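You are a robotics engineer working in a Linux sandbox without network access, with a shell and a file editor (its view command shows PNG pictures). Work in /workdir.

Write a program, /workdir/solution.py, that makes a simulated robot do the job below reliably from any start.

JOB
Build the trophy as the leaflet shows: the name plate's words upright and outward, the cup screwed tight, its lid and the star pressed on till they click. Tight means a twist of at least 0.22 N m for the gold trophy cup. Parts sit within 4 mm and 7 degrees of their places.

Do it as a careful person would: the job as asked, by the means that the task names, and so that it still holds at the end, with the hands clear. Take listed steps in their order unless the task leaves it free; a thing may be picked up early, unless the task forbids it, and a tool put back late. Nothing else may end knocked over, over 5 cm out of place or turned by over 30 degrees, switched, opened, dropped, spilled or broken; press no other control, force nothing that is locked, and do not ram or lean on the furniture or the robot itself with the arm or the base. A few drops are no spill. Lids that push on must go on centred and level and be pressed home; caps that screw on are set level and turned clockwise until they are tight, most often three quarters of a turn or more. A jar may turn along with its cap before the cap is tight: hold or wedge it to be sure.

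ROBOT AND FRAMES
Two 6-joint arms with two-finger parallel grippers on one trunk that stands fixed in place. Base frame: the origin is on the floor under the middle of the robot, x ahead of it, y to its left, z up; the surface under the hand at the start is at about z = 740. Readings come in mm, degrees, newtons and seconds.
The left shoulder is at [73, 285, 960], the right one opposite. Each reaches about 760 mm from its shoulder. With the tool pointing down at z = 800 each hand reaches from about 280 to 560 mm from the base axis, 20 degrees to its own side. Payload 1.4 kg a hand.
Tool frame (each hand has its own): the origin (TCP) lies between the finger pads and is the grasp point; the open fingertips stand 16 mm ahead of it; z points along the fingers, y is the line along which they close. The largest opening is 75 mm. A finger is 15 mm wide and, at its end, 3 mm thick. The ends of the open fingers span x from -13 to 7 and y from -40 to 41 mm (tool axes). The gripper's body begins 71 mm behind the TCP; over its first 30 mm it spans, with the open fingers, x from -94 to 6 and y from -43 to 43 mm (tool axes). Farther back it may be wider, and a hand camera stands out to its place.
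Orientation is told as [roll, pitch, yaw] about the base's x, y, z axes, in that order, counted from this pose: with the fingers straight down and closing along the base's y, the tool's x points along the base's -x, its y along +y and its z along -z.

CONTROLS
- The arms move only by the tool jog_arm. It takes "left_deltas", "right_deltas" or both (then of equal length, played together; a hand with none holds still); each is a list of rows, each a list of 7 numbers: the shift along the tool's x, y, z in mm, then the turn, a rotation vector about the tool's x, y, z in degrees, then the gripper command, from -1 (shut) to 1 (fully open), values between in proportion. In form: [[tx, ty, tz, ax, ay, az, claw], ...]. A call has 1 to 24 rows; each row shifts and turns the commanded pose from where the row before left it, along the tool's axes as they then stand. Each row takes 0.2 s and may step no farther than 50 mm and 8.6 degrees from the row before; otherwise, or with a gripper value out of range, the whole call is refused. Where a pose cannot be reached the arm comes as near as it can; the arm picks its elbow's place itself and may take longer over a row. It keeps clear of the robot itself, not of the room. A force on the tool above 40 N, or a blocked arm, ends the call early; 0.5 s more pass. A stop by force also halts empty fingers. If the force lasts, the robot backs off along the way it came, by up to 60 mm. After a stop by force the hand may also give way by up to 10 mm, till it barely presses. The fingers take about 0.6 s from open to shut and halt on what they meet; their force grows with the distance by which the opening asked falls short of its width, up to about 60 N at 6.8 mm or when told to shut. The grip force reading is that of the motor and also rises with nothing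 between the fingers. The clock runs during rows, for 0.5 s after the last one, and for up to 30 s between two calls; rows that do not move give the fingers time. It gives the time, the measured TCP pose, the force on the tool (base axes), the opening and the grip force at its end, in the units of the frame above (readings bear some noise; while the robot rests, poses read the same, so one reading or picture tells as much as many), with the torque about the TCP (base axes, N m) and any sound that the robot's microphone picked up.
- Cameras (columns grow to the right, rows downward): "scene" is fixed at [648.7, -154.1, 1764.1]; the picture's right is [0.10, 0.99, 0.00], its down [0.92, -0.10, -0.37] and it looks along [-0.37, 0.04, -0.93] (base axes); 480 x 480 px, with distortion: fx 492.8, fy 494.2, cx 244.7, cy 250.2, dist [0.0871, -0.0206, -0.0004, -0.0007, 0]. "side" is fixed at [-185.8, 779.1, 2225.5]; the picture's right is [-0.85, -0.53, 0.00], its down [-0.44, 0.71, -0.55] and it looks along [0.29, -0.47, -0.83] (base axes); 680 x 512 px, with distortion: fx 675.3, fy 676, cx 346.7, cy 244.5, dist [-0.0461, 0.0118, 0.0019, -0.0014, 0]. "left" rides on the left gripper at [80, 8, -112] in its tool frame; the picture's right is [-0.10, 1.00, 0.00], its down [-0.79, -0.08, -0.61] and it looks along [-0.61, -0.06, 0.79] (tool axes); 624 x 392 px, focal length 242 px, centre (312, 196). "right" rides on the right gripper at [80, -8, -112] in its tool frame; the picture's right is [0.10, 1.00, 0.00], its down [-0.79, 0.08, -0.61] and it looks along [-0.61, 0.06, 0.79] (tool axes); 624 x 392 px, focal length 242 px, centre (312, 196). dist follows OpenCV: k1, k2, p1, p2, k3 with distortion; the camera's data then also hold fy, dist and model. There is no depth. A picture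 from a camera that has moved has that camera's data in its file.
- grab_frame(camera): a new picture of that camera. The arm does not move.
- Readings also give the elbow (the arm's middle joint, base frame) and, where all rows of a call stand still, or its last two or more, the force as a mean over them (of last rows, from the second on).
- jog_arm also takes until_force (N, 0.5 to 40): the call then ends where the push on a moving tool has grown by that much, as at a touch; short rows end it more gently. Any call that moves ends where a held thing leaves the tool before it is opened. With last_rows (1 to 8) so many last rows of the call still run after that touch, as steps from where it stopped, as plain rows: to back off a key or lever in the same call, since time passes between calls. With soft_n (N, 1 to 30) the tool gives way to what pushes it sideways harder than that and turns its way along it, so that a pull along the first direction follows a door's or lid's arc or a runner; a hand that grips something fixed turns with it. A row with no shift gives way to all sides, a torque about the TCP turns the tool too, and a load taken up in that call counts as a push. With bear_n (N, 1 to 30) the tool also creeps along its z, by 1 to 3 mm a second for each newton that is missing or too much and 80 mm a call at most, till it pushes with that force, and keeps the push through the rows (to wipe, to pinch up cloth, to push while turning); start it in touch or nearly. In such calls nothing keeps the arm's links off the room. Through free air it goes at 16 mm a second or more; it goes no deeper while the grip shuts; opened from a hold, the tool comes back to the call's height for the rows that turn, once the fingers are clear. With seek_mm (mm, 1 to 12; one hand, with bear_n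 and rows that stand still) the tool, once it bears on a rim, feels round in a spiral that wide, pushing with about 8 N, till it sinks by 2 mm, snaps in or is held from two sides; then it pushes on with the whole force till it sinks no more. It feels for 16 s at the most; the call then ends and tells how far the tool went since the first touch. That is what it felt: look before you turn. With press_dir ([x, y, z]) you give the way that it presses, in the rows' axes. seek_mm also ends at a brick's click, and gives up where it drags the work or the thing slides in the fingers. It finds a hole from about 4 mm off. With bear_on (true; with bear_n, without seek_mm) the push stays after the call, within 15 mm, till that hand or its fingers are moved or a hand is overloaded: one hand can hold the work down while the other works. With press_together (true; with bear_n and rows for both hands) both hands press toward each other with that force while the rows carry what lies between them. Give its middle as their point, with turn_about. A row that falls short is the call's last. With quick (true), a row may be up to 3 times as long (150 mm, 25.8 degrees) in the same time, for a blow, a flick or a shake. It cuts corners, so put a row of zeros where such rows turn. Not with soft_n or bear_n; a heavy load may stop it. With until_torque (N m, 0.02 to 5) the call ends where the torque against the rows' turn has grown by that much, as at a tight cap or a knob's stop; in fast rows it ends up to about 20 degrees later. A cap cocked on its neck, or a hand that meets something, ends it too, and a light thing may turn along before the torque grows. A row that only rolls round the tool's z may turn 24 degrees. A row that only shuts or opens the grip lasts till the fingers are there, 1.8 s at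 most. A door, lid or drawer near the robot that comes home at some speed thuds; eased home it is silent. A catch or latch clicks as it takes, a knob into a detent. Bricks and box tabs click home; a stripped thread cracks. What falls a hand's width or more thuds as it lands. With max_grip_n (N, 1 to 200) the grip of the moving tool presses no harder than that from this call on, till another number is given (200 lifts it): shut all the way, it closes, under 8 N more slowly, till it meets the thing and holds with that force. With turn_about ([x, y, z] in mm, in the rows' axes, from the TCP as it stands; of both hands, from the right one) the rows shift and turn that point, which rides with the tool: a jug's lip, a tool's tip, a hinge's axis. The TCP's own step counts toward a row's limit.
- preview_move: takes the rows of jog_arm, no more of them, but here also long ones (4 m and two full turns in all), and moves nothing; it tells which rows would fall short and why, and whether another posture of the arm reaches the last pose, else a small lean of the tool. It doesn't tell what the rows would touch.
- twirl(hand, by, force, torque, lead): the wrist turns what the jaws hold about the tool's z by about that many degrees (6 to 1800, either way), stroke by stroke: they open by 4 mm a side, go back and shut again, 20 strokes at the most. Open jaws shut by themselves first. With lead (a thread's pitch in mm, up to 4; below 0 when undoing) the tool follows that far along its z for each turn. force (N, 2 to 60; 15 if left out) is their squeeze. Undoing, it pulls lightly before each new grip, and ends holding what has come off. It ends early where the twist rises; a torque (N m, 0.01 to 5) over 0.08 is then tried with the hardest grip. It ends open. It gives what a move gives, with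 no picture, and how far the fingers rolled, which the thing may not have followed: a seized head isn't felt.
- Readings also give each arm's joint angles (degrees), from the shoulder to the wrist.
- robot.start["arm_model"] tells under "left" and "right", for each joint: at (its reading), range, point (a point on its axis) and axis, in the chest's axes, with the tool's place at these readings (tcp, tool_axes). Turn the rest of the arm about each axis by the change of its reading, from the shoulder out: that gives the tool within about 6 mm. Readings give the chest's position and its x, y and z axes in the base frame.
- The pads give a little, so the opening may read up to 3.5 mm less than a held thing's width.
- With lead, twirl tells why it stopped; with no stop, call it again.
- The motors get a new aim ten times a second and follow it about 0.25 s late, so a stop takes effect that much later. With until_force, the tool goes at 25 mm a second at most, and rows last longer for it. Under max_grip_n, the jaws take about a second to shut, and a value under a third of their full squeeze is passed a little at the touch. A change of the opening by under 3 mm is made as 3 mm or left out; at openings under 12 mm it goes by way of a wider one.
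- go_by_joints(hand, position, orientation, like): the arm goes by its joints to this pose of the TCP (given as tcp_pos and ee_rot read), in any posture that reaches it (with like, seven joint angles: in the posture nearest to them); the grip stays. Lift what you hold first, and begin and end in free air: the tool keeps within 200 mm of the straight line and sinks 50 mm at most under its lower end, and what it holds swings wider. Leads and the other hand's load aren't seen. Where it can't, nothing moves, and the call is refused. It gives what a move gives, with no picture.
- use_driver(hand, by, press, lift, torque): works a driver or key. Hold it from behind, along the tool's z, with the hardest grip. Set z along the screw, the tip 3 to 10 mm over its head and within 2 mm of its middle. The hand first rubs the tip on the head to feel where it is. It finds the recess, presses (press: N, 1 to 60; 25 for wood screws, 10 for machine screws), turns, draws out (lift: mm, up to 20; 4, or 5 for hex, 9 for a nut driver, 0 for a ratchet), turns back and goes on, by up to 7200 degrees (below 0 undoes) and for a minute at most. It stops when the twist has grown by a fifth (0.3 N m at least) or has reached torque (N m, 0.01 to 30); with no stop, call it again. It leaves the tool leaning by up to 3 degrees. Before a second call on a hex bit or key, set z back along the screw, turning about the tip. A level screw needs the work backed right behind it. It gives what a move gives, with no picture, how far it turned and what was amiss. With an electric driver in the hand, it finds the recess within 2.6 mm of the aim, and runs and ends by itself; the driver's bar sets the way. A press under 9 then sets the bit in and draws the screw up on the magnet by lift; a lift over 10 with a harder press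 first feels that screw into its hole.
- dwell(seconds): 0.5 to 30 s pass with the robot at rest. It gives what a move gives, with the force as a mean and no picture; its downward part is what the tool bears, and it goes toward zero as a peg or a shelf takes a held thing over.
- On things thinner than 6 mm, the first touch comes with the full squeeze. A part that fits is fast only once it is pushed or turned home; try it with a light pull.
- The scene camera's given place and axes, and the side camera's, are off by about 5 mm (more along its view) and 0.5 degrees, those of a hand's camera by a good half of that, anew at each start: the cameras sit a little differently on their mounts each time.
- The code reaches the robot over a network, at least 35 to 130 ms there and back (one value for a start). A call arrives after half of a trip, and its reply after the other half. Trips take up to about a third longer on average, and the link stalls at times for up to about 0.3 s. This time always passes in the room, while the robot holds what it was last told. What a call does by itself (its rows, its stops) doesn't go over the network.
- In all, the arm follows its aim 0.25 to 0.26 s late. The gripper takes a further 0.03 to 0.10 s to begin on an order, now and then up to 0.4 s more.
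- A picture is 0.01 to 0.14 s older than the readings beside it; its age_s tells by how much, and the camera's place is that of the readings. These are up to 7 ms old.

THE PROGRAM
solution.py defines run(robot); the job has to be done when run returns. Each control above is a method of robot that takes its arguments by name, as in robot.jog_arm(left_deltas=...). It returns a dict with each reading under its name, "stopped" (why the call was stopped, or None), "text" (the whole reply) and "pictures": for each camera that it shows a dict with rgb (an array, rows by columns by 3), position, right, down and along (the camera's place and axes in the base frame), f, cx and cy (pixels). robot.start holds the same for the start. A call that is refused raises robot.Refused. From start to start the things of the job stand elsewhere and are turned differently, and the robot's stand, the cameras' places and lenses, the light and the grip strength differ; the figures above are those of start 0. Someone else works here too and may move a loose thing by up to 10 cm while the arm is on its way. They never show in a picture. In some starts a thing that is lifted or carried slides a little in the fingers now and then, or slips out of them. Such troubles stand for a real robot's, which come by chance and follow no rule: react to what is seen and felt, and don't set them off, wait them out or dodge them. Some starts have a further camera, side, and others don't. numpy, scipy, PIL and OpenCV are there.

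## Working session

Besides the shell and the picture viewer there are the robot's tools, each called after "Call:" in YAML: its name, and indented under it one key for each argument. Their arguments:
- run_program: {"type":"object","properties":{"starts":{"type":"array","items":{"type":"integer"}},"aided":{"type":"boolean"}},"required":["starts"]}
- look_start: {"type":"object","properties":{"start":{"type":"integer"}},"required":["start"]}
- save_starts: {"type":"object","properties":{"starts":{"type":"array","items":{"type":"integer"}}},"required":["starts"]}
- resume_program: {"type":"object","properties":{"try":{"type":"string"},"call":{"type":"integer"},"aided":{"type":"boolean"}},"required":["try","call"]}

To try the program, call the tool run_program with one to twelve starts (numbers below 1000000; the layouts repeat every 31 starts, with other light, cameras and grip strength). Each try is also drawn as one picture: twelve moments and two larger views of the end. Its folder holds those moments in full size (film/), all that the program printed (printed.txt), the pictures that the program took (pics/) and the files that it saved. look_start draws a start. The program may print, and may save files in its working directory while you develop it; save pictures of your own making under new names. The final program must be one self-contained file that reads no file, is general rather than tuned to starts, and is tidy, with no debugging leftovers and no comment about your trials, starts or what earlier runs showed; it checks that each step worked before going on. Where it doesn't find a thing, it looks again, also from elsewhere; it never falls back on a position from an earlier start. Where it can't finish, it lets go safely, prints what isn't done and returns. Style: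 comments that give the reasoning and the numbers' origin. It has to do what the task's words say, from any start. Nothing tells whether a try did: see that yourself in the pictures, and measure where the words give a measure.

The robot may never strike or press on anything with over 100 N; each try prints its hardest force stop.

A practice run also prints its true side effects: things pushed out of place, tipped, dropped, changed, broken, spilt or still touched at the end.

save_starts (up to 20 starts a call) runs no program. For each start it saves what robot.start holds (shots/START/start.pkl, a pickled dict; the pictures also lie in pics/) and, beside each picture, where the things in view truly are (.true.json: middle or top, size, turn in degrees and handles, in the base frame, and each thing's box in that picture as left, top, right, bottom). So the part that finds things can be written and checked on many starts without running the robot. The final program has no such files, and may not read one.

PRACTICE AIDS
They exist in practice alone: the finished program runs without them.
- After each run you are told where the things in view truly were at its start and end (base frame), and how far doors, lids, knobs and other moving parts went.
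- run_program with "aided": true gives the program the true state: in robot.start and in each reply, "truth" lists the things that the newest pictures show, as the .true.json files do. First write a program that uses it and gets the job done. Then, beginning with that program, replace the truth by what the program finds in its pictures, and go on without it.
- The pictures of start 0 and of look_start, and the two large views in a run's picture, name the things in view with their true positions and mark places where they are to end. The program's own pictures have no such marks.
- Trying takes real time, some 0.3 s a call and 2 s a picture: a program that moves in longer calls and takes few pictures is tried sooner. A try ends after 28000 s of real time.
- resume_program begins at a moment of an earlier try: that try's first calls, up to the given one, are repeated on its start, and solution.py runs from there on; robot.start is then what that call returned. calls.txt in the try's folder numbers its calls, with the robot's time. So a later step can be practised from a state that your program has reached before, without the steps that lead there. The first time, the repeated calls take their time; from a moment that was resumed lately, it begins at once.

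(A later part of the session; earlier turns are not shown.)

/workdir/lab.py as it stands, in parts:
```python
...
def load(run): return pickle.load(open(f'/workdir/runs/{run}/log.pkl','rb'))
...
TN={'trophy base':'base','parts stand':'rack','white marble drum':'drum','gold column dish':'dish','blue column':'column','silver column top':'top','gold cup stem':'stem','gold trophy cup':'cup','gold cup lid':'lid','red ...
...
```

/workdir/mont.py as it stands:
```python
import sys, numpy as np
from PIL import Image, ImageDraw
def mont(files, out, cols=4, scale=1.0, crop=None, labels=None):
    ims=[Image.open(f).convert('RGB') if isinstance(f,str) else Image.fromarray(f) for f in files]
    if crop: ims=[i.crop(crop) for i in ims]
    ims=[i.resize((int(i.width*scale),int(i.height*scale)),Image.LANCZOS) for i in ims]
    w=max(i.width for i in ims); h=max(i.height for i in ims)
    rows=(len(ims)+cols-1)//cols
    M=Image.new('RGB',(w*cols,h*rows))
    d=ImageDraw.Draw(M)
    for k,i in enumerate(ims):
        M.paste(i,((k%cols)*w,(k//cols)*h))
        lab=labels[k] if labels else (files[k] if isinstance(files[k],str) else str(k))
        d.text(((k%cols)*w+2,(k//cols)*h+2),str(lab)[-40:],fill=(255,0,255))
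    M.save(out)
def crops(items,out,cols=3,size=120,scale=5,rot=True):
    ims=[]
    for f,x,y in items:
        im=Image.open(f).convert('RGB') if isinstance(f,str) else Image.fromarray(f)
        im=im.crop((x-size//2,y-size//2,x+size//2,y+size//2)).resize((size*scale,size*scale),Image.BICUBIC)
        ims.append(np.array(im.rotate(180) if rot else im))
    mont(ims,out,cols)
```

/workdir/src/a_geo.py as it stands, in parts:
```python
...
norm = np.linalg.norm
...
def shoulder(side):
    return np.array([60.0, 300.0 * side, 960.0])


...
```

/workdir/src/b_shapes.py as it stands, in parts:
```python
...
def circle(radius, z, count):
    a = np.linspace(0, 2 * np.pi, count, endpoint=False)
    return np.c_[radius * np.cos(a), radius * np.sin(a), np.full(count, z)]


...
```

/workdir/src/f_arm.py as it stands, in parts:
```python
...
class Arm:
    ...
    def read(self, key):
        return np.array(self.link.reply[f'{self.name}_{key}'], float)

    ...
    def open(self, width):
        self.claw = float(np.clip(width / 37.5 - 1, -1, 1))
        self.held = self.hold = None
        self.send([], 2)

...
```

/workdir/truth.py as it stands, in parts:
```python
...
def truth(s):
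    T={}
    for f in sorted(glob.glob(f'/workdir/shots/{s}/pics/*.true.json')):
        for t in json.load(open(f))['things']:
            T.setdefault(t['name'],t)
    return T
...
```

```bash
cd /workdir && cat src/f_arm.py src/g_room.py
```

```text
# ---------------------------------------------------------------------------------------------
# Moving one arm. Its joints are soft and stick, so moves are worked out joint by joint.
# ---------------------------------------------------------------------------------------------

class Trouble(Exception):
    """A step did not go as it should."""


class Link:
    """The robot and its newest readings."""

    def __init__(self, robot):
        self.robot, self.reply = robot, robot.start

    def call(self, control, **arguments):
        self.reply = getattr(self.robot, control)(**arguments)
        return self.reply


class Arm:
    # Measured per joint: the angle by which it stops short of its aim, the play of its gear
    # to either side, and its stiffness in N m per degree.
    DRAG = np.array([0.33, 0.72, 0.6, 0.66, 0.48, 0.42])
    PLAY = np.array([0.13, 0.02, 0, 0, 0.09, 0.05])
    STIFFNESS = np.array([1.4, 1.4, 1.4, 0.175, 0.175, 0.175])
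    SCATTER = 0.15                              # degrees by which a joint's stop varies

    def __init__(self, link, name):
        self.link, self.name, self.side = link, name, 1 if name == 'left' else -1
        self.rig, self.table_hue = Rig(self.side), None
        self.held, self.hold = None, None       # the thing in the fingers and its pose in the tool frame
        self.claw, self.heard = 1.0, ''
        self.push = np.zeros(3)                 # force that the tool is to exert, in N
        self.bias, self.play, self.trim = np.zeros((3, 6))
        self.command = self.motors

    def read(self, key):
        return np.array(self.link.reply[f'{self.name}_{key}'], float)

    @property
    def motors(self):
        rotation = Rotation.from_euler('xyz', self.read('ee_rot'), degrees=True).as_rotvec(degrees=True)
        return solve_joints(self.side, shift(self.read('tcp_pos')) @ twist(rotation) @ DOWN)

    @property
    def q(self):
        return self.motors + self.play

    @property
    def pose(self):
        return self.rig.tool(self.q)

    @property
    def opening(self):
        return float(self.read('opening'))

    @property
    def force(self):
        return np.array(self.link.reply.get(f'{self.name}_mean force', self.read('contact_force')), float)

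    def resync(self):
        """Rows count from the commanded pose, which can't be read: this sets it to the present one."""
        self.command, self.trim, self.push = self.motors, np.zeros(6), np.zeros(3)
        try:
            self.link.call('go_by_joints', hand=self.name, position=self.read('tcp_pos').tolist(),
                           orientation=self.read('ee_rot').tolist(), like=self.read('joint angles').tolist())
        except self.link.robot.Refused:
            pass

    def rows(self, commands):
        """The jog rows that lead through these joint commands, within a row's 50 mm and 8.6 degrees."""
        rows = []
        for a, b in zip([self.command, *commands], commands):
            step = inverse(chain(self.side, a)[0]) @ chain(self.side, b)[0]
            poses = chain(self.side, np.linspace(a, b, int(max(norm(place(step)) / 42, norm(rotvec(step)) / 7.5)) + 2))[0]
            steps = inverse(poses[:-1]) @ poses[1:]
            rows += np.c_[place(steps), rotvec(steps), np.full(len(steps), self.claw)].tolist()
        return rows

    def send(self, commands, rest=1, **options):
        rows = self.rows(commands) + [[0, 0, 0, 0, 0, 0, self.claw]] * rest
        self.command = commands[-1] if len(commands) else self.command
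        for first in range(0, len(rows), 24):
            before = self.motors
            reply = self.link.call('jog_arm', **{f'{self.name}_deltas': rows[first:first + 24]}, **options)
            self.play = np.clip(self.play - (self.motors - before), -self.PLAY, self.PLAY)
            self.heard += str(reply.get('heard') or '')
            short = [key for key in reply if key.startswith(self.name) and 'out of reach' in key]
            if reply['stopped'] or short:
                self.resync()
                raise Trouble(f'the {self.name} arm stopped: {reply["stopped"] or short[0]}')

    def jacobian(self, point):
        """Shift of the point (mm) and turn of the tool (degrees) for a degree of each joint."""
        _, places, axes = chain(self.side, self.q + self.rig.errors[:6])
        return np.c_[np.radians(np.cross(axes, point - self.rig.errors[6:9] - places)), axes].T

    def follow(self, path, free=True, rest=1):
        """Leads the joints through these angles, each aimed past its goal by its drag.

        In free air, what is left of the error goes into the bias for the next moves.
        """
        start = last = self.q
        aim, way, commands = self.command - self.trim, np.zeros(6), []
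        # A force is made by aiming each joint off by its share of the torque, so the tool stays put.
        self.trim = np.degrees(self.jacobian(place(self.pose))[:3].T) / 1000 @ self.push / self.STIFFNESS
        for q in path:
            moves = abs(q - last) > 0.1
            way, last = np.where(moves, np.sign(q - last), way), np.where(moves, q, last)
            aim = np.where(moves, q + self.bias + (self.DRAG + self.PLAY) * way, aim)
            commands.append(aim + self.trim)
        self.send(commands, rest)
        if free:
            error = (last - self.q) * (way != 0) * (abs(self.q - start) > 0.2)
            self.bias += error - 0.75 * np.clip(error, -0.25, 0.25)

    def swing(self, corners, pace):
        """Goes through the joint angles in corners, starting and ending gently; pace in mm a row."""
        corners = np.vstack([self.q, corners])
        tools = chain(self.side, corners)[0]
        lengths = np.maximum(norm(np.diff(place(tools), axis=0), axis=1), 5 * abs(np.diff(corners, axis=0)).max(1))
        along = np.r_[0, np.cumsum(lengths + 1e-3)]
        stations = along[-1] * (1 - np.cos(np.linspace(0, np.pi, int(1.5 * along[-1] / pace) + 3)[1:])) / 2
        self.follow(np.array([np.interp(stations, along, column) for column in corners.T]).T)

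    def line(self, goal, pace=15, free=True):
        """Moves the tool straight to the goal pose."""
        start = self.pose
        count = int(max(norm(place(goal) - place(start)), 4 * norm(rotvec(goal @ inverse(start)))) / pace) + 1
        path = self.rig.joints(np.array([between(start, goal, k / count) for k in range(1, count + 1)]))
        if leeway(path).min() < -1:
            raise Trouble(f'the {self.name} arm cannot reach that far')
        self.follow(path, free)

    def nudge(self, goal, point=None, pace=3, free=True, weights=(1, 1, 1, 0.6, 0.6, 0.3)):
        """A small move that brings a point of the tool frame where the goal pose puts it.

        Each joint that moves adds its scatter, so the set of joints is taken that promises the
        least error; weights count it in mm and degrees. Tells whether any move was worth making.
        """
        pose, point = self.pose, np.zeros(3) if point is None else point
        wanted = np.r_[carry(goal, point) - carry(pose, point), rotvec(goal @ inverse(pose))] * weights
        J = self.jacobian(carry(pose, point)) * np.array(weights)[:, None]
        options = []
        for used in itertools.product((0, 1), repeat=6):
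            step = np.linalg.lstsq(J * used, wanted, rcond=None)[0]
            if (abs(step) > 0.11).sum() == sum(used) and leeway(self.q + step) > min(0, leeway(self.q)) - 0.5:
                options.append((norm(J @ step - wanted) ** 2 + norm(J * used * self.SCATTER) ** 2, step))
        step = min(options, key=lambda option: option[0])[1]
        if abs(step).max() < 0.1:
            return False
        self.follow(np.linspace(self.q, self.q + step, int(norm(wanted[:3]) / pace) + 2)[1:], free)
        return True

    def settle(self, goal, point=None, tries=3, **options):
        """Gets as near to the goal pose as the joints' friction allows."""
        if norm(place(goal) - place(self.pose)) > 12 or norm(rotvec(goal @ inverse(self.pose))) > 4:
            self.line(goal)
        for _ in range(tries):
            if not self.nudge(goal, point, **options):
                break

    def open(self, width):
        self.claw = float(np.clip(width / 37.5 - 1, -1, 1))
        self.held = self.hold = None
        self.send([], 2)

    def shut(self, newtons):
        self.claw = -1.0
        self.send([], 3, max_grip_n=newtons)
        return self.opening

    def look(self):
        """A picture from the hand's camera, posed in the base frame, with the hand's own cover marked."""
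        view = View(self.link.robot.grab_frame(camera=self.name)['pictures'][self.name], self.table_hue)
        view.reading, view.pose = self.q, self.rig.camera(self.q)
        return self.covered(view)

    def covered(self, view):
        view.cover = (fingers(self.opening, 1) + PALM).moved(view.pose @ inverse(self.rig.mount))
        view.paint(view.cover, view.labels, colour=UNSEEN)
        return view


# ---------------------------------------------------------------------------------------------
# Free space, and ways through it.
# ---------------------------------------------------------------------------------------------

def hand_spheres(side, opening):
    """Centres (tool frame) and radii of spheres that wrap the fingers, body, wrist and camera."""
    half = np.array(Finger(FINGER).corners)
    half = np.vstack([*half, *(half[:-1] + half[1:]) / 2]) + [0, opening / 2, 0]
    spheres = [(*p, 0) for p in np.vstack([half, half * [1, -1, 1]])]
    spheres += [(x, y, -80, 26) for x in (-72, -40, -10) for y in (-36, 0, 36)]
    spheres += [(-44, 0, -125, 36), (-44, 0, -165, 36), (80, 8 * side, -112, 24), (35, 0, -118, 14)]
    return np.array(spheres, float)


def cylinder_gap(points, x, y, radius, top):
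    out, up = np.hypot(points[..., 0] - x, points[..., 1] - y) - radius, points[..., 2] - top
    return np.hypot(np.maximum(out, 0), np.maximum(up, 0)) + np.minimum(np.maximum(out, up), 0)


def facing(side, point, tilt, yaw=0.0):
    """A tool pose at the point: leaning away from the arm by tilt, then turned about the vertical."""
    return shift(point) @ turn(Z, heading(point - shoulder(side)) + yaw) @ turn(Y, -np.asarray(tilt)) @ DOWN


def polar(side, bearing, radius, z):
    return carry(turn(Z, bearing), radius * X) + shoulder(side) * [1, 1, 0] + z * Z


class Room:
    """Where the table lies, and what stands on or behind it."""

    CELL, CORNER, CELLS = 10.0, np.array([0.0, -900.0]), (110, 180)     # a grid over the arms' reach

    def __init__(self, arms):
        self.arms, self.posts = arms, {}        # posts: name -> [(x, y, radius, top)]
        self.centres = np.moveaxis(np.indices(self.CELLS), 0, -1) * self.CELL + self.CORNER
        self.walls = self.boards = np.full(self.CELLS, 999.0)
        self.table = np.zeros(self.CELLS)

    def lookup(self, grid, points):
        cells = np.clip((points[..., :2] - self.CORNER) / self.CELL + 0.5, 0, np.array(self.CELLS) - 1).astype(int)
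        return grid[cells[..., 0], cells[..., 1]]

    def chart(self, views):
        """Table top is what shows green in at least two pictures; what rises behind it is in the way."""
        points, votes = np.dstack([self.centres, np.full(self.CELLS, TABLE)]), np.zeros(self.CELLS)
        for view in views:
            uv = view.pixels(points)
            green = cv2.erode((view.labels == GREEN).astype(np.uint8), np.ones((3, 3)))
            votes += cv2.remap(green, uv.astype(np.float32), None, cv2.INTER_NEAREST) * view.shows(uv)
        disc = cv2.getStructuringElement(cv2.MORPH_ELLIPSE, (13, 13))       # fills in the parts' footprints
        table = cv2.morphologyEx((votes >= 2).astype(np.uint8), cv2.MORPH_OPEN, np.ones((3, 3)))
        table = cv2.morphologyEx(table, cv2.MORPH_CLOSE, disc)
        behind = (table == 0) & np.any([self.lookup(cv2.erode(table, np.ones((5, 5))), u * self.centres)
                                        for u in np.linspace(0.2, 1, 30)], axis=0)
        within = cv2.fillConvexPoly(np.zeros_like(table), cv2.convexHull(cv2.findNonZero(table)), 1)
        within = cv2.erode(within, np.ones((5, 5))) > 0

        def distance(blocked):
            inner, outer = (cv2.distanceTransform(m.astype(np.uint8), cv2.DIST_L2, 5) for m in (blocked, ~blocked))
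            return self.CELL * np.minimum(outer - inner, 99)

        self.walls, self.boards, self.table = distance(behind & ~within), distance(behind & within), distance(table == 0)

    def gap(self, points, skip=()):
        """Distance of points from the walls, the leaflet and all things but those in skip."""
        height = points[..., 2] - TABLE
        # The leaflet stands on the table, 265 mm high, and leans back by a third of that.
        gap = np.minimum(self.lookup(self.walls, points),
                         np.maximum(self.lookup(self.boards, points) + 0.3 * height, height - 275))
        for name, posts in self.posts.items():
            for post in posts if name not in skip else ():
                gap = np.minimum(gap, cylinder_gap(points, *post))
        return gap

    def body(self, arm, q, opening, load=None):
        """Spheres (centres for each posture, radii) of an arm with its hand and load."""
        spheres = hand_spheres(arm.side, opening)
        if load is not None:
            spheres = np.vstack([spheres, np.c_[load, np.zeros(len(load))]])
        tool, places, _ = chain(arm.side, q + arm.rig.errors[:6])
        hand = spheres[:, :3] @ np.swapaxes(tool[..., :3, :3], -1, -2) + place(tool)[..., None, :]
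        links = [places[..., k, :] * (1 - u) + places[..., k + 1, :] * u for k in (1, 2) for u in (0.25, 0.5, 0.75, 1)]
        centres = np.concatenate([hand, np.stack(links, -2)], -2) + arm.rig.errors[6:9]
        return centres, np.r_[spheres[:, 3], [40] * len(links)]

    def clearance(self, arm, q, opening, load=None, skip=(), floor=True):
        """The least gap round the arm for each posture in q. Without floor, fingers and load may touch the table."""
        q = np.nan_to_num(q)
        centres, radii = self.body(arm, q, opening, load)
        gap = np.minimum(self.gap(centres, skip), np.where(floor | (radii > 0), centres[..., 2] - TABLE, 999))
        # The robot's shelf and shoulders, both where they are and where its controller keeps off them.
        drawn = (chain(arm.side, q)[0] @ inverse(arm.rig.tool(q)))[..., None, :3, :]
        for points in (centres, (drawn[..., :3] @ centres[..., None])[..., 0] + drawn[..., 3]):
            own = np.maximum(points[..., 0] - 160, points[..., 2] - 845)
            for side in (1, -1):
                own = np.minimum(own, cylinder_gap(points, *shoulder(side)[:2], 60, 1000))
            gap[..., :-8] = np.minimum(gap, own)[..., :-8]
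        other = next(a for a in self.arms if a is not arm)
        theirs, their_radii = self.body(other, other.q, other.opening)
        for centre, radius in zip(theirs[-21::2], their_radii[-21::2]):
            gap = np.minimum(gap, norm(centres - centre, axis=-1) - radius - 25)
        return (gap - radii).min(-1)

    def route(self, arm, goal, load=None):
        """Joint-space corners of the shortest of some ways to the goal that keeps 25 mm clear."""
        start, side = arm.q, arm.side
        stations = [(radius, z, tilt) for z, tilt in ((880, 0), (880, 30), (960, 10), (1020, 20), (1100, 35), (1180, 50))
                    for radius in (260, 340, 420, 500)]
        bends = arm.rig.joints(np.array([facing(side, polar(side, 0, r, z), tilt) for r, z, tilt in stations]))
        ways = [[goal]]
        for bend in bends[leeway(bends) > 3]:
            a, m, b = (np.r_[q[0], bend[1:4], q[4:]] for q in (start, (start + goal) / 2, goal))
            level = [np.r_[q[0], bend[1:]] for q in (start, goal)]
            ways += [[a, goal], [m, goal], [b, goal], [a, b, goal], [*level, goal]]

        def dense(way):
            corners = np.vstack([start, way])
            return np.vstack([np.linspace(p, q, int(abs(q - p).max() / 2.5) + 2) for p, q in zip(corners, corners[1:])])

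        best = (-np.inf, None)
        for way in sorted(ways, key=lambda way: norm(np.diff([start, *way], axis=0) * [2, 1, 1, 0.6, 0.6, 0.3], axis=1).sum()):
            path = dense(way)
            gaps = self.clearance(arm, path, arm.opening, load)
            travelled = np.r_[0, np.cumsum(norm(np.diff(place(chain(side, path)[0]), axis=0), axis=1))]
            # Near its ends a way can't be asked to keep much clearer than the ends themselves.
            needed = np.minimum(25, np.minimum(gaps[0] + 0.15 * travelled, gaps[-1] + 0.15 * (travelled[-1] - travelled)) - 4)
            best = max(best, ((gaps - needed).min(), way), key=lambda option: option[0])
            if best[0] >= 0:
                break
        if best[0] < -15:
            raise Trouble(f'there is no clear way for the {arm.name} arm')
        return best[1]
```

```bash
cd /workdir && cat src/h_bench.py devhook.py build.py x1.py lab.py
```

```text
# ---------------------------------------------------------------------------------------------
# The bench: what is known of the things on it, and how to look at, fetch and set down one.
# ---------------------------------------------------------------------------------------------

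# Each part's pose in the finished trophy, from the leaflet and the parts' heights.
SEATS = {'plate': shift(0, -46.7, 3), 'drum': shift(0, 0, 30), 'dish': shift(0, 0, 48), 'column': shift(0, 0, 52),
         'top': shift(0, 0, 116), 'stem': shift(0, 0, 132), 'cup': shift(0, 0, 160), 'lid': shift(0, 0, 212),
         'star': shift(0, 0, 234)}

# Viewpoints for measuring an arm: bearing from the line to the parts, radius, height, tilt, swing, roll.
# They stay above the rod (z = 909) and bring every joint into play.
SURVEY = [(0, 250, 1000, 0, 0, 0), (22, 360, 965, 5, 0, -10), (28, 300, 970, 0, 0, -60), (15, 340, 980, 15, -30, -25),
          (0, 420, 965, 22, 0, 0), (-15, 340, 980, 15, 30, 25), (-25, 330, 970, 0, 0, 60), (-20, 370, 965, 5, 0, 10),
          (-8, 400, 965, 12, -15, 80), (8, 400, 965, 12, 15, -80), (0, 330, 1060, 20, 0, 0)]


class Bench:
    def __init__(self, robot):
        self.link = Link(robot)
        self.arms = [Arm(self.link, 'left'), Arm(self.link, 'right')]
        self.room = Room(self.arms)
        self.poses, self.built = {}, []         # loose things' poses; the parts that are on the base

    def model(self, name):
        if name == 'base':
            return sum((MODELS[part].moved(SEATS[part]) for part in self.built), MODELS['base'])
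        return MODELS[name]

    def note(self, name, pose):
        """Records where a thing now stands (None: nowhere), for finding it and for keeping clear of it."""
        self.poses.pop(name, None)
        self.room.posts.pop(name, None)
        if pose is None:
            return
        self.poses[name] = pose
        points = carry(pose, self.model(name).points)
        if name == 'base':
            posts = [(*carry(pose, [x, y, 0])[:2], 34, TABLE + 41) for x in (-22, 22) for y in (-25, 22)]
            stack = [carry(SEATS[part], MODELS[part].points)[:, 2].max() for part in self.built if part != 'plate']
            posts += [(*pose[:2, 3], 12, TABLE + ROD_TIP), (*pose[:2, 3], 29, TABLE + max(stack, default=0))]
        elif name in ('rack', 'stand'):
            posts = [(*carry(pose, [x, 0, 0])[:2], 24, TABLE + 14) for x in np.linspace(-58, 58, 5)]
            posts += [(*carry(pose, [x, 0, 0])[:2], 12, TABLE + 42) for x in (-47, -25, -3) if name == 'rack']
        else:
            middle = carry(pose, MODELS[name].middle)[:2]
            posts = [(*middle, norm(points[:, :2] - middle, axis=1).max(), points[:, 2].max())]
        self.room.posts[name] = posts

    def load(self, name, hold):
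        """Some points on a held thing, in the tool frame."""
        points = self.model(name).points
        return carry(hold, points[::len(points) // 40 + 1])

    def travel(self, arm, goal):
        q = arm.rig.joints(goal)
        if leeway(q) < 0:
            raise Trouble(f'the {arm.name} arm cannot reach that far')
        load = self.load(arm.held, arm.hold) if arm.held else None
        arm.swing(self.room.route(arm, q, load), 22 if arm.held else 36)

    def park(self, arm):
        """Takes an arm high and to its own side, out of the other's way."""
        home = facing(arm.side, polar(arm.side, 22 * arm.side, 270, 1070), 25)
        if norm(place(arm.pose) - place(home)) > 25:
            self.travel(arm, home)

    def use(self, arm):
        for other in self.arms:
            if other is not arm:
                self.park(other)

    def tour(self, arm, target, viewpoints):
        """Pictures of the table round the target from those viewpoints that are free."""
        views = []
        for bearing, radius, z, tilt, swing, roll in viewpoints:
            point = polar(arm.side, heading(target - shoulder(arm.side)) + bearing, radius, z)
            goal = facing(arm.side, point, tilt) @ turn(X, -swing) @ turn(Z, -roll)
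            q = arm.rig.joints(goal)
            load = self.load(arm.held, arm.hold) if arm.held else None
            if leeway(q) > 2 and self.room.clearance(arm, q, arm.opening, load) > 20:
                self.travel(arm, goal)
                views.append(arm.look())
        return views

    def survey(self):
        """Finds the kit, and measures both arms against it."""
        for arm in self.arms:
            arm.resync()
            arm.open(75)
        # Until the things are known, nothing may sweep lower than the rod's tip.
        self.room.posts['unknown'] = [(450, 0, 600, TABLE + ROD_TIP)]
        for arm in self.arms:
            self.park(arm)
        scene = View(self.link.robot.grab_frame(camera='scene')['pictures']['scene'])
        marks = scene.on_level(small_blobs(scene), TABLE + 12)
        marks = marks[(marks[:, 0] > 180) & (norm(marks[:, :2], axis=1) < 850)]
        if len(marks) < 3:
            raise Trouble('the parts are not in view')
        surveys = {}
        for arm in self.arms:
            views = surveys[arm.rig] = self.tour(arm, np.median(marks, 0), SURVEY)
            self.park(arm)
            arm.table_hue = np.median([view.table_hue for view in views], 0)
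            arm.rig.measure_mount(views[::2])
            for view in views:
                arm.covered(view)
            align_roughly(arm.rig, views, marks)
        poses = identify([view.posed(rig.camera(view.reading)) for rig in surveys for view in surveys[rig]], KIT)
        calibrate(surveys, poses)
        self.room.chart([scene] + [view.posed(rig.camera(view.reading)) for rig in surveys for view in surveys[rig]])
        del self.room.posts['unknown']
        for name, pose in poses.items():
            self.note(name, pose)


import pickle, time, traceback
np.set_printoptions(precision=2,suppress=True,linewidth=170)
TN={'trophy base':'base','parts stand':'rack','white marble drum':'drum','gold column dish':'dish','blue column':'column','silver column top':'top','gold cup stem':'stem','gold trophy cup':'cup','gold cup lid':'lid','red star':'star','silver name plate':'plate'}
TT={}; LOG=[]; CALLS=[0]; B=[None]
class Spy:
    def __init__(s,robot): s.robot=robot; s.start=robot.start; s.Refused=robot.Refused; s.note(robot.start)
    def note(s,r):
        for t in r.get('truth') or []: TT[TN.get(t['name'],t['name'])]=t
    def __getattr__(s,k):
        def f(**kw):
            CALLS[0]+=1; r=getattr(s.robot,k)(**kw); s.note(r)
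            if k=='grab_frame':
                b=B[0]; arm=next((a for a in b.arms if a.name==kw['camera']),None)
                LOG.append(dict(call=CALLS[0],cam=kw['camera'],g=r,r=b.link.reply,q=arm.q if arm else None,held=arm.held if arm else None,hold=arm.hold if arm else None,poses=dict(b.poses),built=list(b.built)))
            elif k!='preview_move':
                ex=[l for l in r['text'].split('\n') if l and not l.startswith(('left_','right_','chest','clock','stopped: None','stops'))]
                if ex: print('   call',CALLS[0],ex)
            return r
        return f
def compare(poses):
    A=[];Bb=[];N=[]
    for k,t in TT.items():
        if k in poses:
            m=MODELS['stand' if k=='rack' else k].middle; A.append(carry(poses[k],m)[:2]); Bb.append(t['centre'][:2]); N.append((k,t))
    if len(A)<2: return
    A=np.array(A);Bb=np.array(Bb); a,b=A-A.mean(0),Bb-Bb.mean(0); th=np.degrees(np.arctan2((a[:,0]*b[:,1]-a[:,1]*b[:,0]).sum(),(a*b).sum())); e=a@turn(Z,th)[:2,:2].T-b
    print('  frame',A.mean(0)-Bb.mean(0),round(th,2),'scale',round(100*(norm(a)/norm(b)-1),2),'missing',set(KIT)-set(poses),' '.join(f"{k}:{norm(x):.1f}"+(f"/{wrap(heading(poses[k][:3,0])+th-t['yaw']):.0f}" if k in SYMMETRY else '') for (k,t),x in zip(N,e)))
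def state(b):
    return dict(poses=dict(b.poses),built=list(b.built),maps=(b.room.walls,b.room.boards,b.room.table),arms=[{k:v for k,v in a.__dict__.items() if k not in('link','rig')}|dict(errors=a.rig.errors,mount=a.rig.mount) for a in b.arms],TT=dict(TT),call=CALLS[0])
def restore(b,st):
    b.built=list(st['built']); b.room.walls,b.room.boards,b.room.table=st['maps']; TT.update(st['TT']); CALLS[0]=st['call']
    for a,d in zip(b.arms,st['arms']):
        d=dict(d); a.rig.errors=d.pop('errors'); a.rig.mount=d.pop('mount'); a.__dict__.update(d)
    for n,p in st['poses'].items(): b.note(n,p)
STATES={}
def mark(tag): STATES[CALLS[0]]=pickle.loads(pickle.dumps(state(B[0]))); print(f'-- {tag} call {CALLS[0]} clock {B[0].link.reply["clock"]} cpu {time.process_time():.0f}')
def run(robot):
    spy=Spy(robot); b=B[0]=(Job if 'Job' in globals() else Bench)(spy)
    try:
        if RESUME: restore(b,pickle.loads(RESUME))
        experiment(b)
    except Exception: print(traceback.format_exc()[-1500:])
    finally:
        pickle.dump(dict(log=LOG,states=STATES,end=state(b)),open('log.pkl','wb'))
# build.py EXPERIMENT [RUN CALL]  -> dev solution ; build.py final
import sys,glob,pickle
src=''.join(open(f).read() for f in sorted(glob.glob('/workdir/src/[a-y]_*.py')))
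if sys.argv[1]=='final': src+=open('/workdir/src/z_run.py').read()
else:
    st=pickle.dumps(pickle.load(open(f'/workdir/runs/{sys.argv[2]}/log.pkl','rb'))['states'][int(sys.argv[3])]) if len(sys.argv)>2 else None
    src+=open('/workdir/devhook.py').read()+f'RESUME={st!r}\n'+open(sys.argv[1]).read()
compile(src,'solution.py','exec'); open('/workdir/solution.py','w').write(src)
def experiment(b):
    b.survey(); mark('survey'); compare(b.poses)
    for a in b.arms: print(a.rig.errors,a.bias)
import pickle,sys,glob,time,os
for f in sorted(glob.glob('/workdir/src/[a-y]_*.py')): exec(compile(open(f).read(),f,'exec'))
from mont import mont,crops
from truth import truth,start
np.set_printoptions(precision=2,suppress=True,linewidth=170)
PAL=np.array([[0,90,0],[200,200,200],[255,200,0],[255,0,0],[0,0,255],[0,0,0]],np.uint8)
def tcp(r,h): return shift(r[h+'_tcp_pos'])@twist(Rotation.from_euler('xyz',r[h+'_ee_rot'],degrees=True).as_rotvec(degrees=True))@DOWN
def overlay(view,items,scale=3,crop=None,gamma=.8):
    im=cv2.resize((255*(view.rgb/255)**gamma).astype(np.uint8),None,fx=scale,fy=scale,interpolation=cv2.INTER_CUBIC)
    for model,T in items:
        E=view.contour(model,T,view.cover)
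        if not len(E): continue
        for u,w in zip((view.pixels(carry(T,E[:,:3]))+.5)*scale-.5,E[:,6]):
            x,y=int(round(u[0])),int(round(u[1])); im[max(y-(scale>3),0):y+1,max(x-(scale>3),0):x+1]=(255,0,255) if w>.6 else (0,255,255)
    if crop is not None:
        x,y,r=crop; x=np.clip(x,0,view.size[0]); y=np.clip(y,0,view.size[1]); im=np.pad(im,((r*scale,)*2,(r*scale,)*2,(0,0)))[int(y)*scale:(int(y)+2*r)*scale,int(x)*scale:(int(x)+2*r)*scale]
    return np.ascontiguousarray(im)
def load(run): return pickle.load(open(f'/workdir/runs/{run}/log.pkl','rb'))
SIDE={'left':1,'right':-1}
TN={'trophy base':'base','parts stand':'rack','white marble drum':'drum','gold column dish':'dish','blue column':'column','silver column top':'top','gold cup stem':'stem','gold trophy cup':'cup','gold cup lid':'lid','red star':'star','silver name plate':'plate'}
def logview(e,rig=None,hue=None):
    h=e['hand']; v=View(e['g']['pictures'][h],hue); v.reading=solve_joints(SIDE[h],tcp(e['r'],h)); v.opening=e['r'][h+'_opening']; v.pose=tcp(e['r'],h)@MOUNTS[SIDE[h]]
    if rig is not None:
        v.pose=rig.camera(v.reading); v.cover=(fingers(v.opening,1)+PALM).moved(v.pose@inverse(rig.mount)); v.paint(v.cover,v.labels,colour=UNSEEN)
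    return v
def compare(poses,T):
    A=[];B=[];N=[]
    for n,t in T.items():
        if TN.get(n) in poses:
            k=TN[n]; m=MODELS['stand' if k=='rack' else k].middle; A.append(carry(poses[k],m)[:2]); B.append(t['centre'][:2]); N.append((k,t))
    A=np.array(A);B=np.array(B); a,b=A-A.mean(0),B-B.mean(0); th=np.degrees(np.arctan2((a[:,0]*b[:,1]-a[:,1]*b[:,0]).sum(),(a*b).sum())); e=a@turn(Z,th)[:2,:2].T-b
    print('  frame',A.mean(0)-B.mean(0),round(th,2),'missing',set(KIT)-set(poses),' '.join(f"{k}:{norm(x):.1f}"+(f"/{wrap(heading(poses[k][:3,0])+th-t['yaw']):.0f}" if k in SYMMETRY else '') for (k,t),x in zip(N,e)))
def offline(D,pick):
    L=[e for e in D['log'] if e['hand'] in SIDE]; sv={}; sc=View(D['start']['pictures']['scene']); marks=sc.on_level(small_blobs(sc),TABLE+12)
    for h in SIDE:
        es=pick([e for e in L if e['hand']==h]); rig=Rig(SIDE[h]); vs=[logview(e) for e in es]; hue=np.median([v.table_hue for v in vs],0); rig.hue=hue
        rig.measure_mount(vs[:5]); sv[rig]=[logview(e,rig,hue) for e in es]; align_roughly(rig,sv[rig],marks); print(h,len(es),len(marks),place(rig.mount),rig.errors)
    t=time.time(); poses=identify([v.posed(rig.camera(v.reading)) for rig in sv for v in sv[rig]],KIT); print('identify',time.time()-t)
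    T={t['name']:t for t in D['start']['truth']}
    for e in D['log']: T.update({t['name']:t for t in e['g']['truth']})
    compare(poses,T); t=time.time(); pics=calibrate(sv,poses); print('calibrate',time.time()-t,sum(len(p[2]) for p in pics)); compare(poses,T)
    for rig in sv: print(rig.errors)
    return sv,poses,pics
def getcal(s):
    cal,poses=pickle.load(open(f'/workdir/tmp/cal{s}.pkl','rb')); rigs={}
    for s,e,m,hue in cal: r=Rig(s); r.errors[:len(e)]=e; r.mount,r.hue=m,hue; rigs[s]=r
    return rigs,poses
```

```bash
cd /workdir; cat truth.py mont.py; ls runs shots | head -80
```

```text
import json,glob,pickle
def truth(s):
    T={}
    for f in sorted(glob.glob(f'/workdir/shots/{s}/pics/*.true.json')):
        for t in json.load(open(f))['things']:
            T.setdefault(t['name'],t)
    return T
def start(s): return pickle.load(open(f'/workdir/shots/{s}/start.pkl','rb'))
import sys, numpy as np
from PIL import Image, ImageDraw
def mont(files, out, cols=4, scale=1.0, crop=None, labels=None):
    ims=[Image.open(f).convert('RGB') if isinstance(f,str) else Image.fromarray(f) for f in files]
    if crop: ims=[i.crop(crop) for i in ims]
    ims=[i.resize((int(i.width*scale),int(i.height*scale)),Image.LANCZOS) for i in ims]
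    w=max(i.width for i in ims); h=max(i.height for i in ims)
    rows=(len(ims)+cols-1)//cols
    M=Image.new('RGB',(w*cols,h*rows))
    d=ImageDraw.Draw(M)
    for k,i in enumerate(ims):
        M.paste(i,((k%cols)*w,(k//cols)*h))
        lab=labels[k] if labels else (files[k] if isinstance(files[k],str) else str(k))
        d.text(((k%cols)*w+2,(k//cols)*h+2),str(lab)[-40:],fill=(255,0,255))
    M.save(out)
def crops(items,out,cols=3,size=120,scale=5,rot=True):
    ims=[]
    for f,x,y in items:
        im=Image.open(f).convert('RGB') if isinstance(f,str) else Image.fromarray(f)
        im=im.crop((x-size//2,y-size//2,x+size//2,y+size//2)).resize((size*scale,size*scale),Image.BICUBIC)
        ims.append(np.array(im.rotate(180) if rot else im))
    mont(ims,out,cols)
runs:
003_start1
004_start0
005_start0
005_start11
005_start4
006_start0
007_start0
008_start0
009_start0
010_start0
011_start0
012_start0
012_start35
012_start4
013_start0
014_start0
015_start0
016_start0
017_start0
018_start0
019_start0
020_start0
021_start0
022_start0
023_start0
024_start0
025_start0
026_start0
027_start0
027_start3
027_start7

shots:
0
1
10
11
12
13
14
15
16
17
18
19
2
20
21
22
23
24
25
26
27
28
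29
3
30
4
5
6
7
8
9
```

View /workdir/start0/pics/000_scene.png

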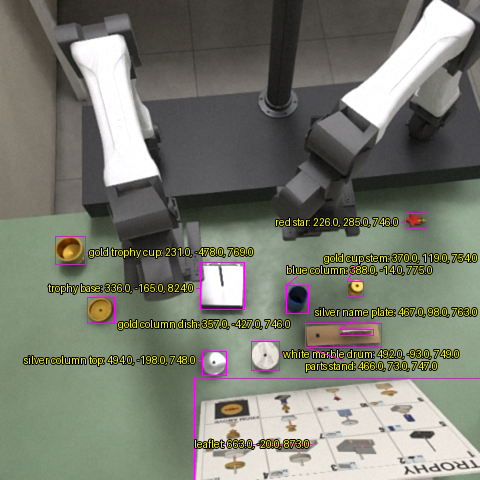

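```bash
cd /workdir && export OMP_NUM_THREADS=1 OPENBLAS_NUM_THREADS=1 && cat > tmp/t1.py <<'E'
exec(open('/workdir/lab.py').read())
for s in range(31):
    T={TN[k]:v for k,v in truth(s).items() if k in TN}
    out=[]
    for k in ['base','plate','drum','dish','column','top','stem','cup','lid','star']:
        if k in T:
            c=np.array(T[k]['centre'][:2]); out.append(f"{k[:3]}{norm(c-shoulder(1)[:2]):4.0f}/{norm(c-shoulder(-1)[:2]):3.0f}")
        else: out.append(k[:3]+'   ?    ')
    print(f'{s:2d}',' '.join(out),T['base']['centre'][:2] if 'base' in T else '',T['base']['yaw'] if 'base' in T else '',T['plate']['yaw'] if 'plate' in T else '')
E
python tmp/t1.py
```

```text
 0 bas 541/307 pla 454/569 dru 584/479 dis 785/323 col 454/435 top 661/446 ste 359/521 cup 797/247 lid 676/208 sta 167/608 [336.0, -165.0] -98.0 -94.0
 1 bas 479/222 pla 507/566 dru 368/384 dis 639/170 col 582/465 top 549/332 ste 264/523 cup 675/306 lid 662/422 sta 453/631 [224.0, -150.0] 44.0 -122.0
 2 bas 444/394 pla 482/575 dru 534/727 dis 746/334 col 587/466 top 897/461 ste 231/546 cup 573/312 lid 721/422 sta 639/434 [352.0, -35.0] -110.0 -117.0
 3 bas 503/588 pla 640/699 dru 585/541 dis 744/512 col 375/636 top 879/504 ste 357/688 cup 545/394 lid 806/595 sta 447/689 [511.0, 77.0] 71.0 -67.0
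 4 bas 467/289 pla 418/600 dru 348/573 dis 746/403 col 244/761 top 551/445 ste 198/503 cup 578/366 lid 400/407 sta 505/508 [280.0, -112.0] -68.0 -88.0
 5 bas 619/670 pla 560/777 dru 461/490 dis 589/435 col 457/769 top 648/545 ste 367/670 cup 436/603 lid 787/494 sta 368/529 [628.0, 55.0] -88.0 -104.0
 6 bas 697/457 pla 600/551 dru 422/614 dis 770/423 col 436/374 top 856/419 ste 378/466 cup 532/465 lid 602/330 sta 457/526 [512.0, -230.0] 1.0 -66.0
 7 bas 579/494 pla 702/722 dru 472/675 dis 667/435 col 689/580 top 774/316 ste 585/398 cup 555/604 lid 410/416 sta 503/377 [500.0, -76.0] -135.0 -120.0
 8 bas 494/312 pla 599/601 dru 354/469 dis 778/432 col 397/737 top 782/325 ste 534/453 cup 680/407 lid 879/560 sta 759/508 [316.0, -122.0] 13.0 -71.0
 9 bas 441/485 pla 665/679 dru 652/393 dis 611/561 col 527/709 top 907/528 ste 560/458 cup 800/516 lid 757/621 sta 445/679 [412.0, 34.0] 174.0 -73.0
10 bas 606/539 pla 586/754 dru 419/484 dis 493/419 col 383/657 top 794/467 ste 467/622 cup 543/612 lid 689/458 sta 524/809 [545.0, -64.0] -177.0 -92.0
11 bas 433/403 pla 409/667 dru 294/580 dis 335/511 col 501/841 top 721/388 ste 416/517 cup 679/509 lid 487/564 sta 316/365 [351.0, -21.0] -94.0 -79.0
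12 bas 605/517 pla 533/689 dru 277/586 dis 461/514 col 480/815 top 545/383 ste 419/388 cup 668/418 lid 604/230 sta 322/704 [529.0, -82.0] 22.0 -75.0
13 bas 579/639 pla 519/762 dru 425/764 dis 607/543 col 447/600 top 698/513 ste 349/501 cup 634/333 lid 778/512 sta 618/841 [587.0, 61.0] -32.0 -88.0
14 bas 573/438 pla 446/583 dru 364/663 dis 468/266 col 501/702 top 318/416 ste 446/443 cup 679/362 lid 406/351 sta 349/498 [456.0, -114.0] 177.0 -78.0
15 bas 653/352 pla 570/581 dru 464/646 dis 770/349 col 494/442 top 974/644 ste 388/599 cup 888/509 lid 759/583 sta 780/479 [409.0, -252.0] 159.0 -107.0
16 bas 567/629 pla 361/609 dru 610/503 dis 755/529 col 406/397 top 761/676 ste 523/436 cup 627/405 lid 522/517 sta 326/415 [575.0, 62.0] 148.0 -46.0
17 bas 451/598 pla 627/714 dru 667/521 dis 797/590 col 525/440 top 458/387 ste 606/530 cup 762/303 lid 760/384 sta 378/421 [477.0, 128.0] -156.0 -85.0
18 bas 442/445 pla 500/758 dru 391/540 dis 592/520 col 361/641 top 695/491 ste 604/665 cup 521/563 lid 682/378 sta 316/771 [387.0, 2.0] 148.0 -89.0
19 bas 550/508 pla 522/705 dru 382/646 dis 566/265 col 312/678 top 474/330 ste 342/397 cup 689/591 lid 743/425 sta 406/759 [495.0, -37.0] -39.0 -112.0
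20 bas 578/556 pla 386/597 dru 273/589 dis 728/321 col 423/746 top 636/327 ste 459/417 cup 579/373 lid 673/451 sta 480/489 [541.0, -21.0] 174.0 -91.0
21 bas 516/414 pla 601/685 dru 492/703 dis 785/488 col 591/539 top 742/374 ste 547/588 cup 932/562 lid 662/449 sta 698/611 [410.0, -79.0] -96.0 -97.0
22 bas 457/548 pla 741/644 dru 511/417 dis 429/314 col 705/450 top 782/343 ste 596/689 cup 621/191 lid 615/294 sta 595/564 [458.0, 76.0] 112.0 -173.0
23 bas 487/475 pla 465/675 dru 372/568 dis 675/623 col 417/730 top 650/383 ste 280/561 cup 462/323 lid 777/348 sta 745/567 [436.0, -9.0] 46.0 -92.0
24 bas 537/519 pla 524/687 dru 448/589 dis 477/393 col 355/632 top 727/433 ste 399/733 cup 674/602 lid 669/469 sta 542/317 [494.0, -16.0] -119.0 -93.0
25 bas 446/469 pla 560/702 dru 510/603 dis 567/387 col 415/763 top 684/450 ste 350/613 cup 650/551 lid 855/556 sta 283/675 [405.0, 18.0] 56.0 -88.0
26 bas 523/550 pla 601/738 dru 679/610 dis 788/528 col 403/670 top 749/437 ste 384/588 cup 642/461 lid 569/335 sta 535/427 [504.0, 24.0] 69.0 -86.0
27 bas 588/400 pla 585/681 dru 521/536 dis 817/512 col 499/634 top 795/391 ste 483/728 cup 641/545 lid 773/568 sta 725/634 [433.0, -155.0] 10.0 -69.0
28 bas 423/366 pla 362/702 dru 269/608 dis 484/481 col 570/526 top 540/246 ste 169/613 cup 704/460 lid 640/267 sta 563/358 [315.0, -37.0] 121.0 -94.0
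29 bas 639/432 pla 526/678 dru 375/530 dis 463/619 col 358/695 top 611/595 ste 586/766 cup 472/392 lid 824/532 sta 668/561 [476.0, -185.0] -135.0 -80.0
30 bas 599/478 pla 561/791 dru 481/696 dis 683/611 col 410/653 top 495/624 ste 333/680 cup 621/637 lid 788/462 sta 469/835 [498.0, -108.0] -79.0 -70.0
```

```bash
cd /workdir && export OMP_NUM_THREADS=1 OPENBLAS_NUM_THREADS=1 && cat > tmp/t2.py <<'E'
exec(open('/workdir/lab.py').read())
ims=[]
for r in ['027_start0','027_start3','027_start7']:
    D=load(r); st=D['end']; walls,boards,table=st['maps']
    im=np.zeros((110,180,3),np.uint8); im[...,1]=np.clip(table*1.0+80*(table>0),0,255); im[...,0]=255*(walls<0); im[...,2]=255*(boards<0)
    im=cv2.resize(im,None,fx=4,fy=4,interpolation=cv2.INTER_NEAREST)
    for n,p in st['poses'].items():
        u=(int((p[1,3]+900)/10*4),int(p[0,3]/10*4)); cv2.circle(im,u,8,(255,255,255),1); cv2.putText(im,n,u,0,.4,(255,255,0))
    for s in (1,-1): cv2.circle(im,(int((300*s+900)/10*4),24),10,(255,255,255),-1); cv2.circle(im,(int((300*s+900)/10*4),24),160,(128,128,128),1)
    ims.append(im)
mont(ims,'tmp/m.png',2)
E
python tmp/t2.py
```

```text
(no output)
```

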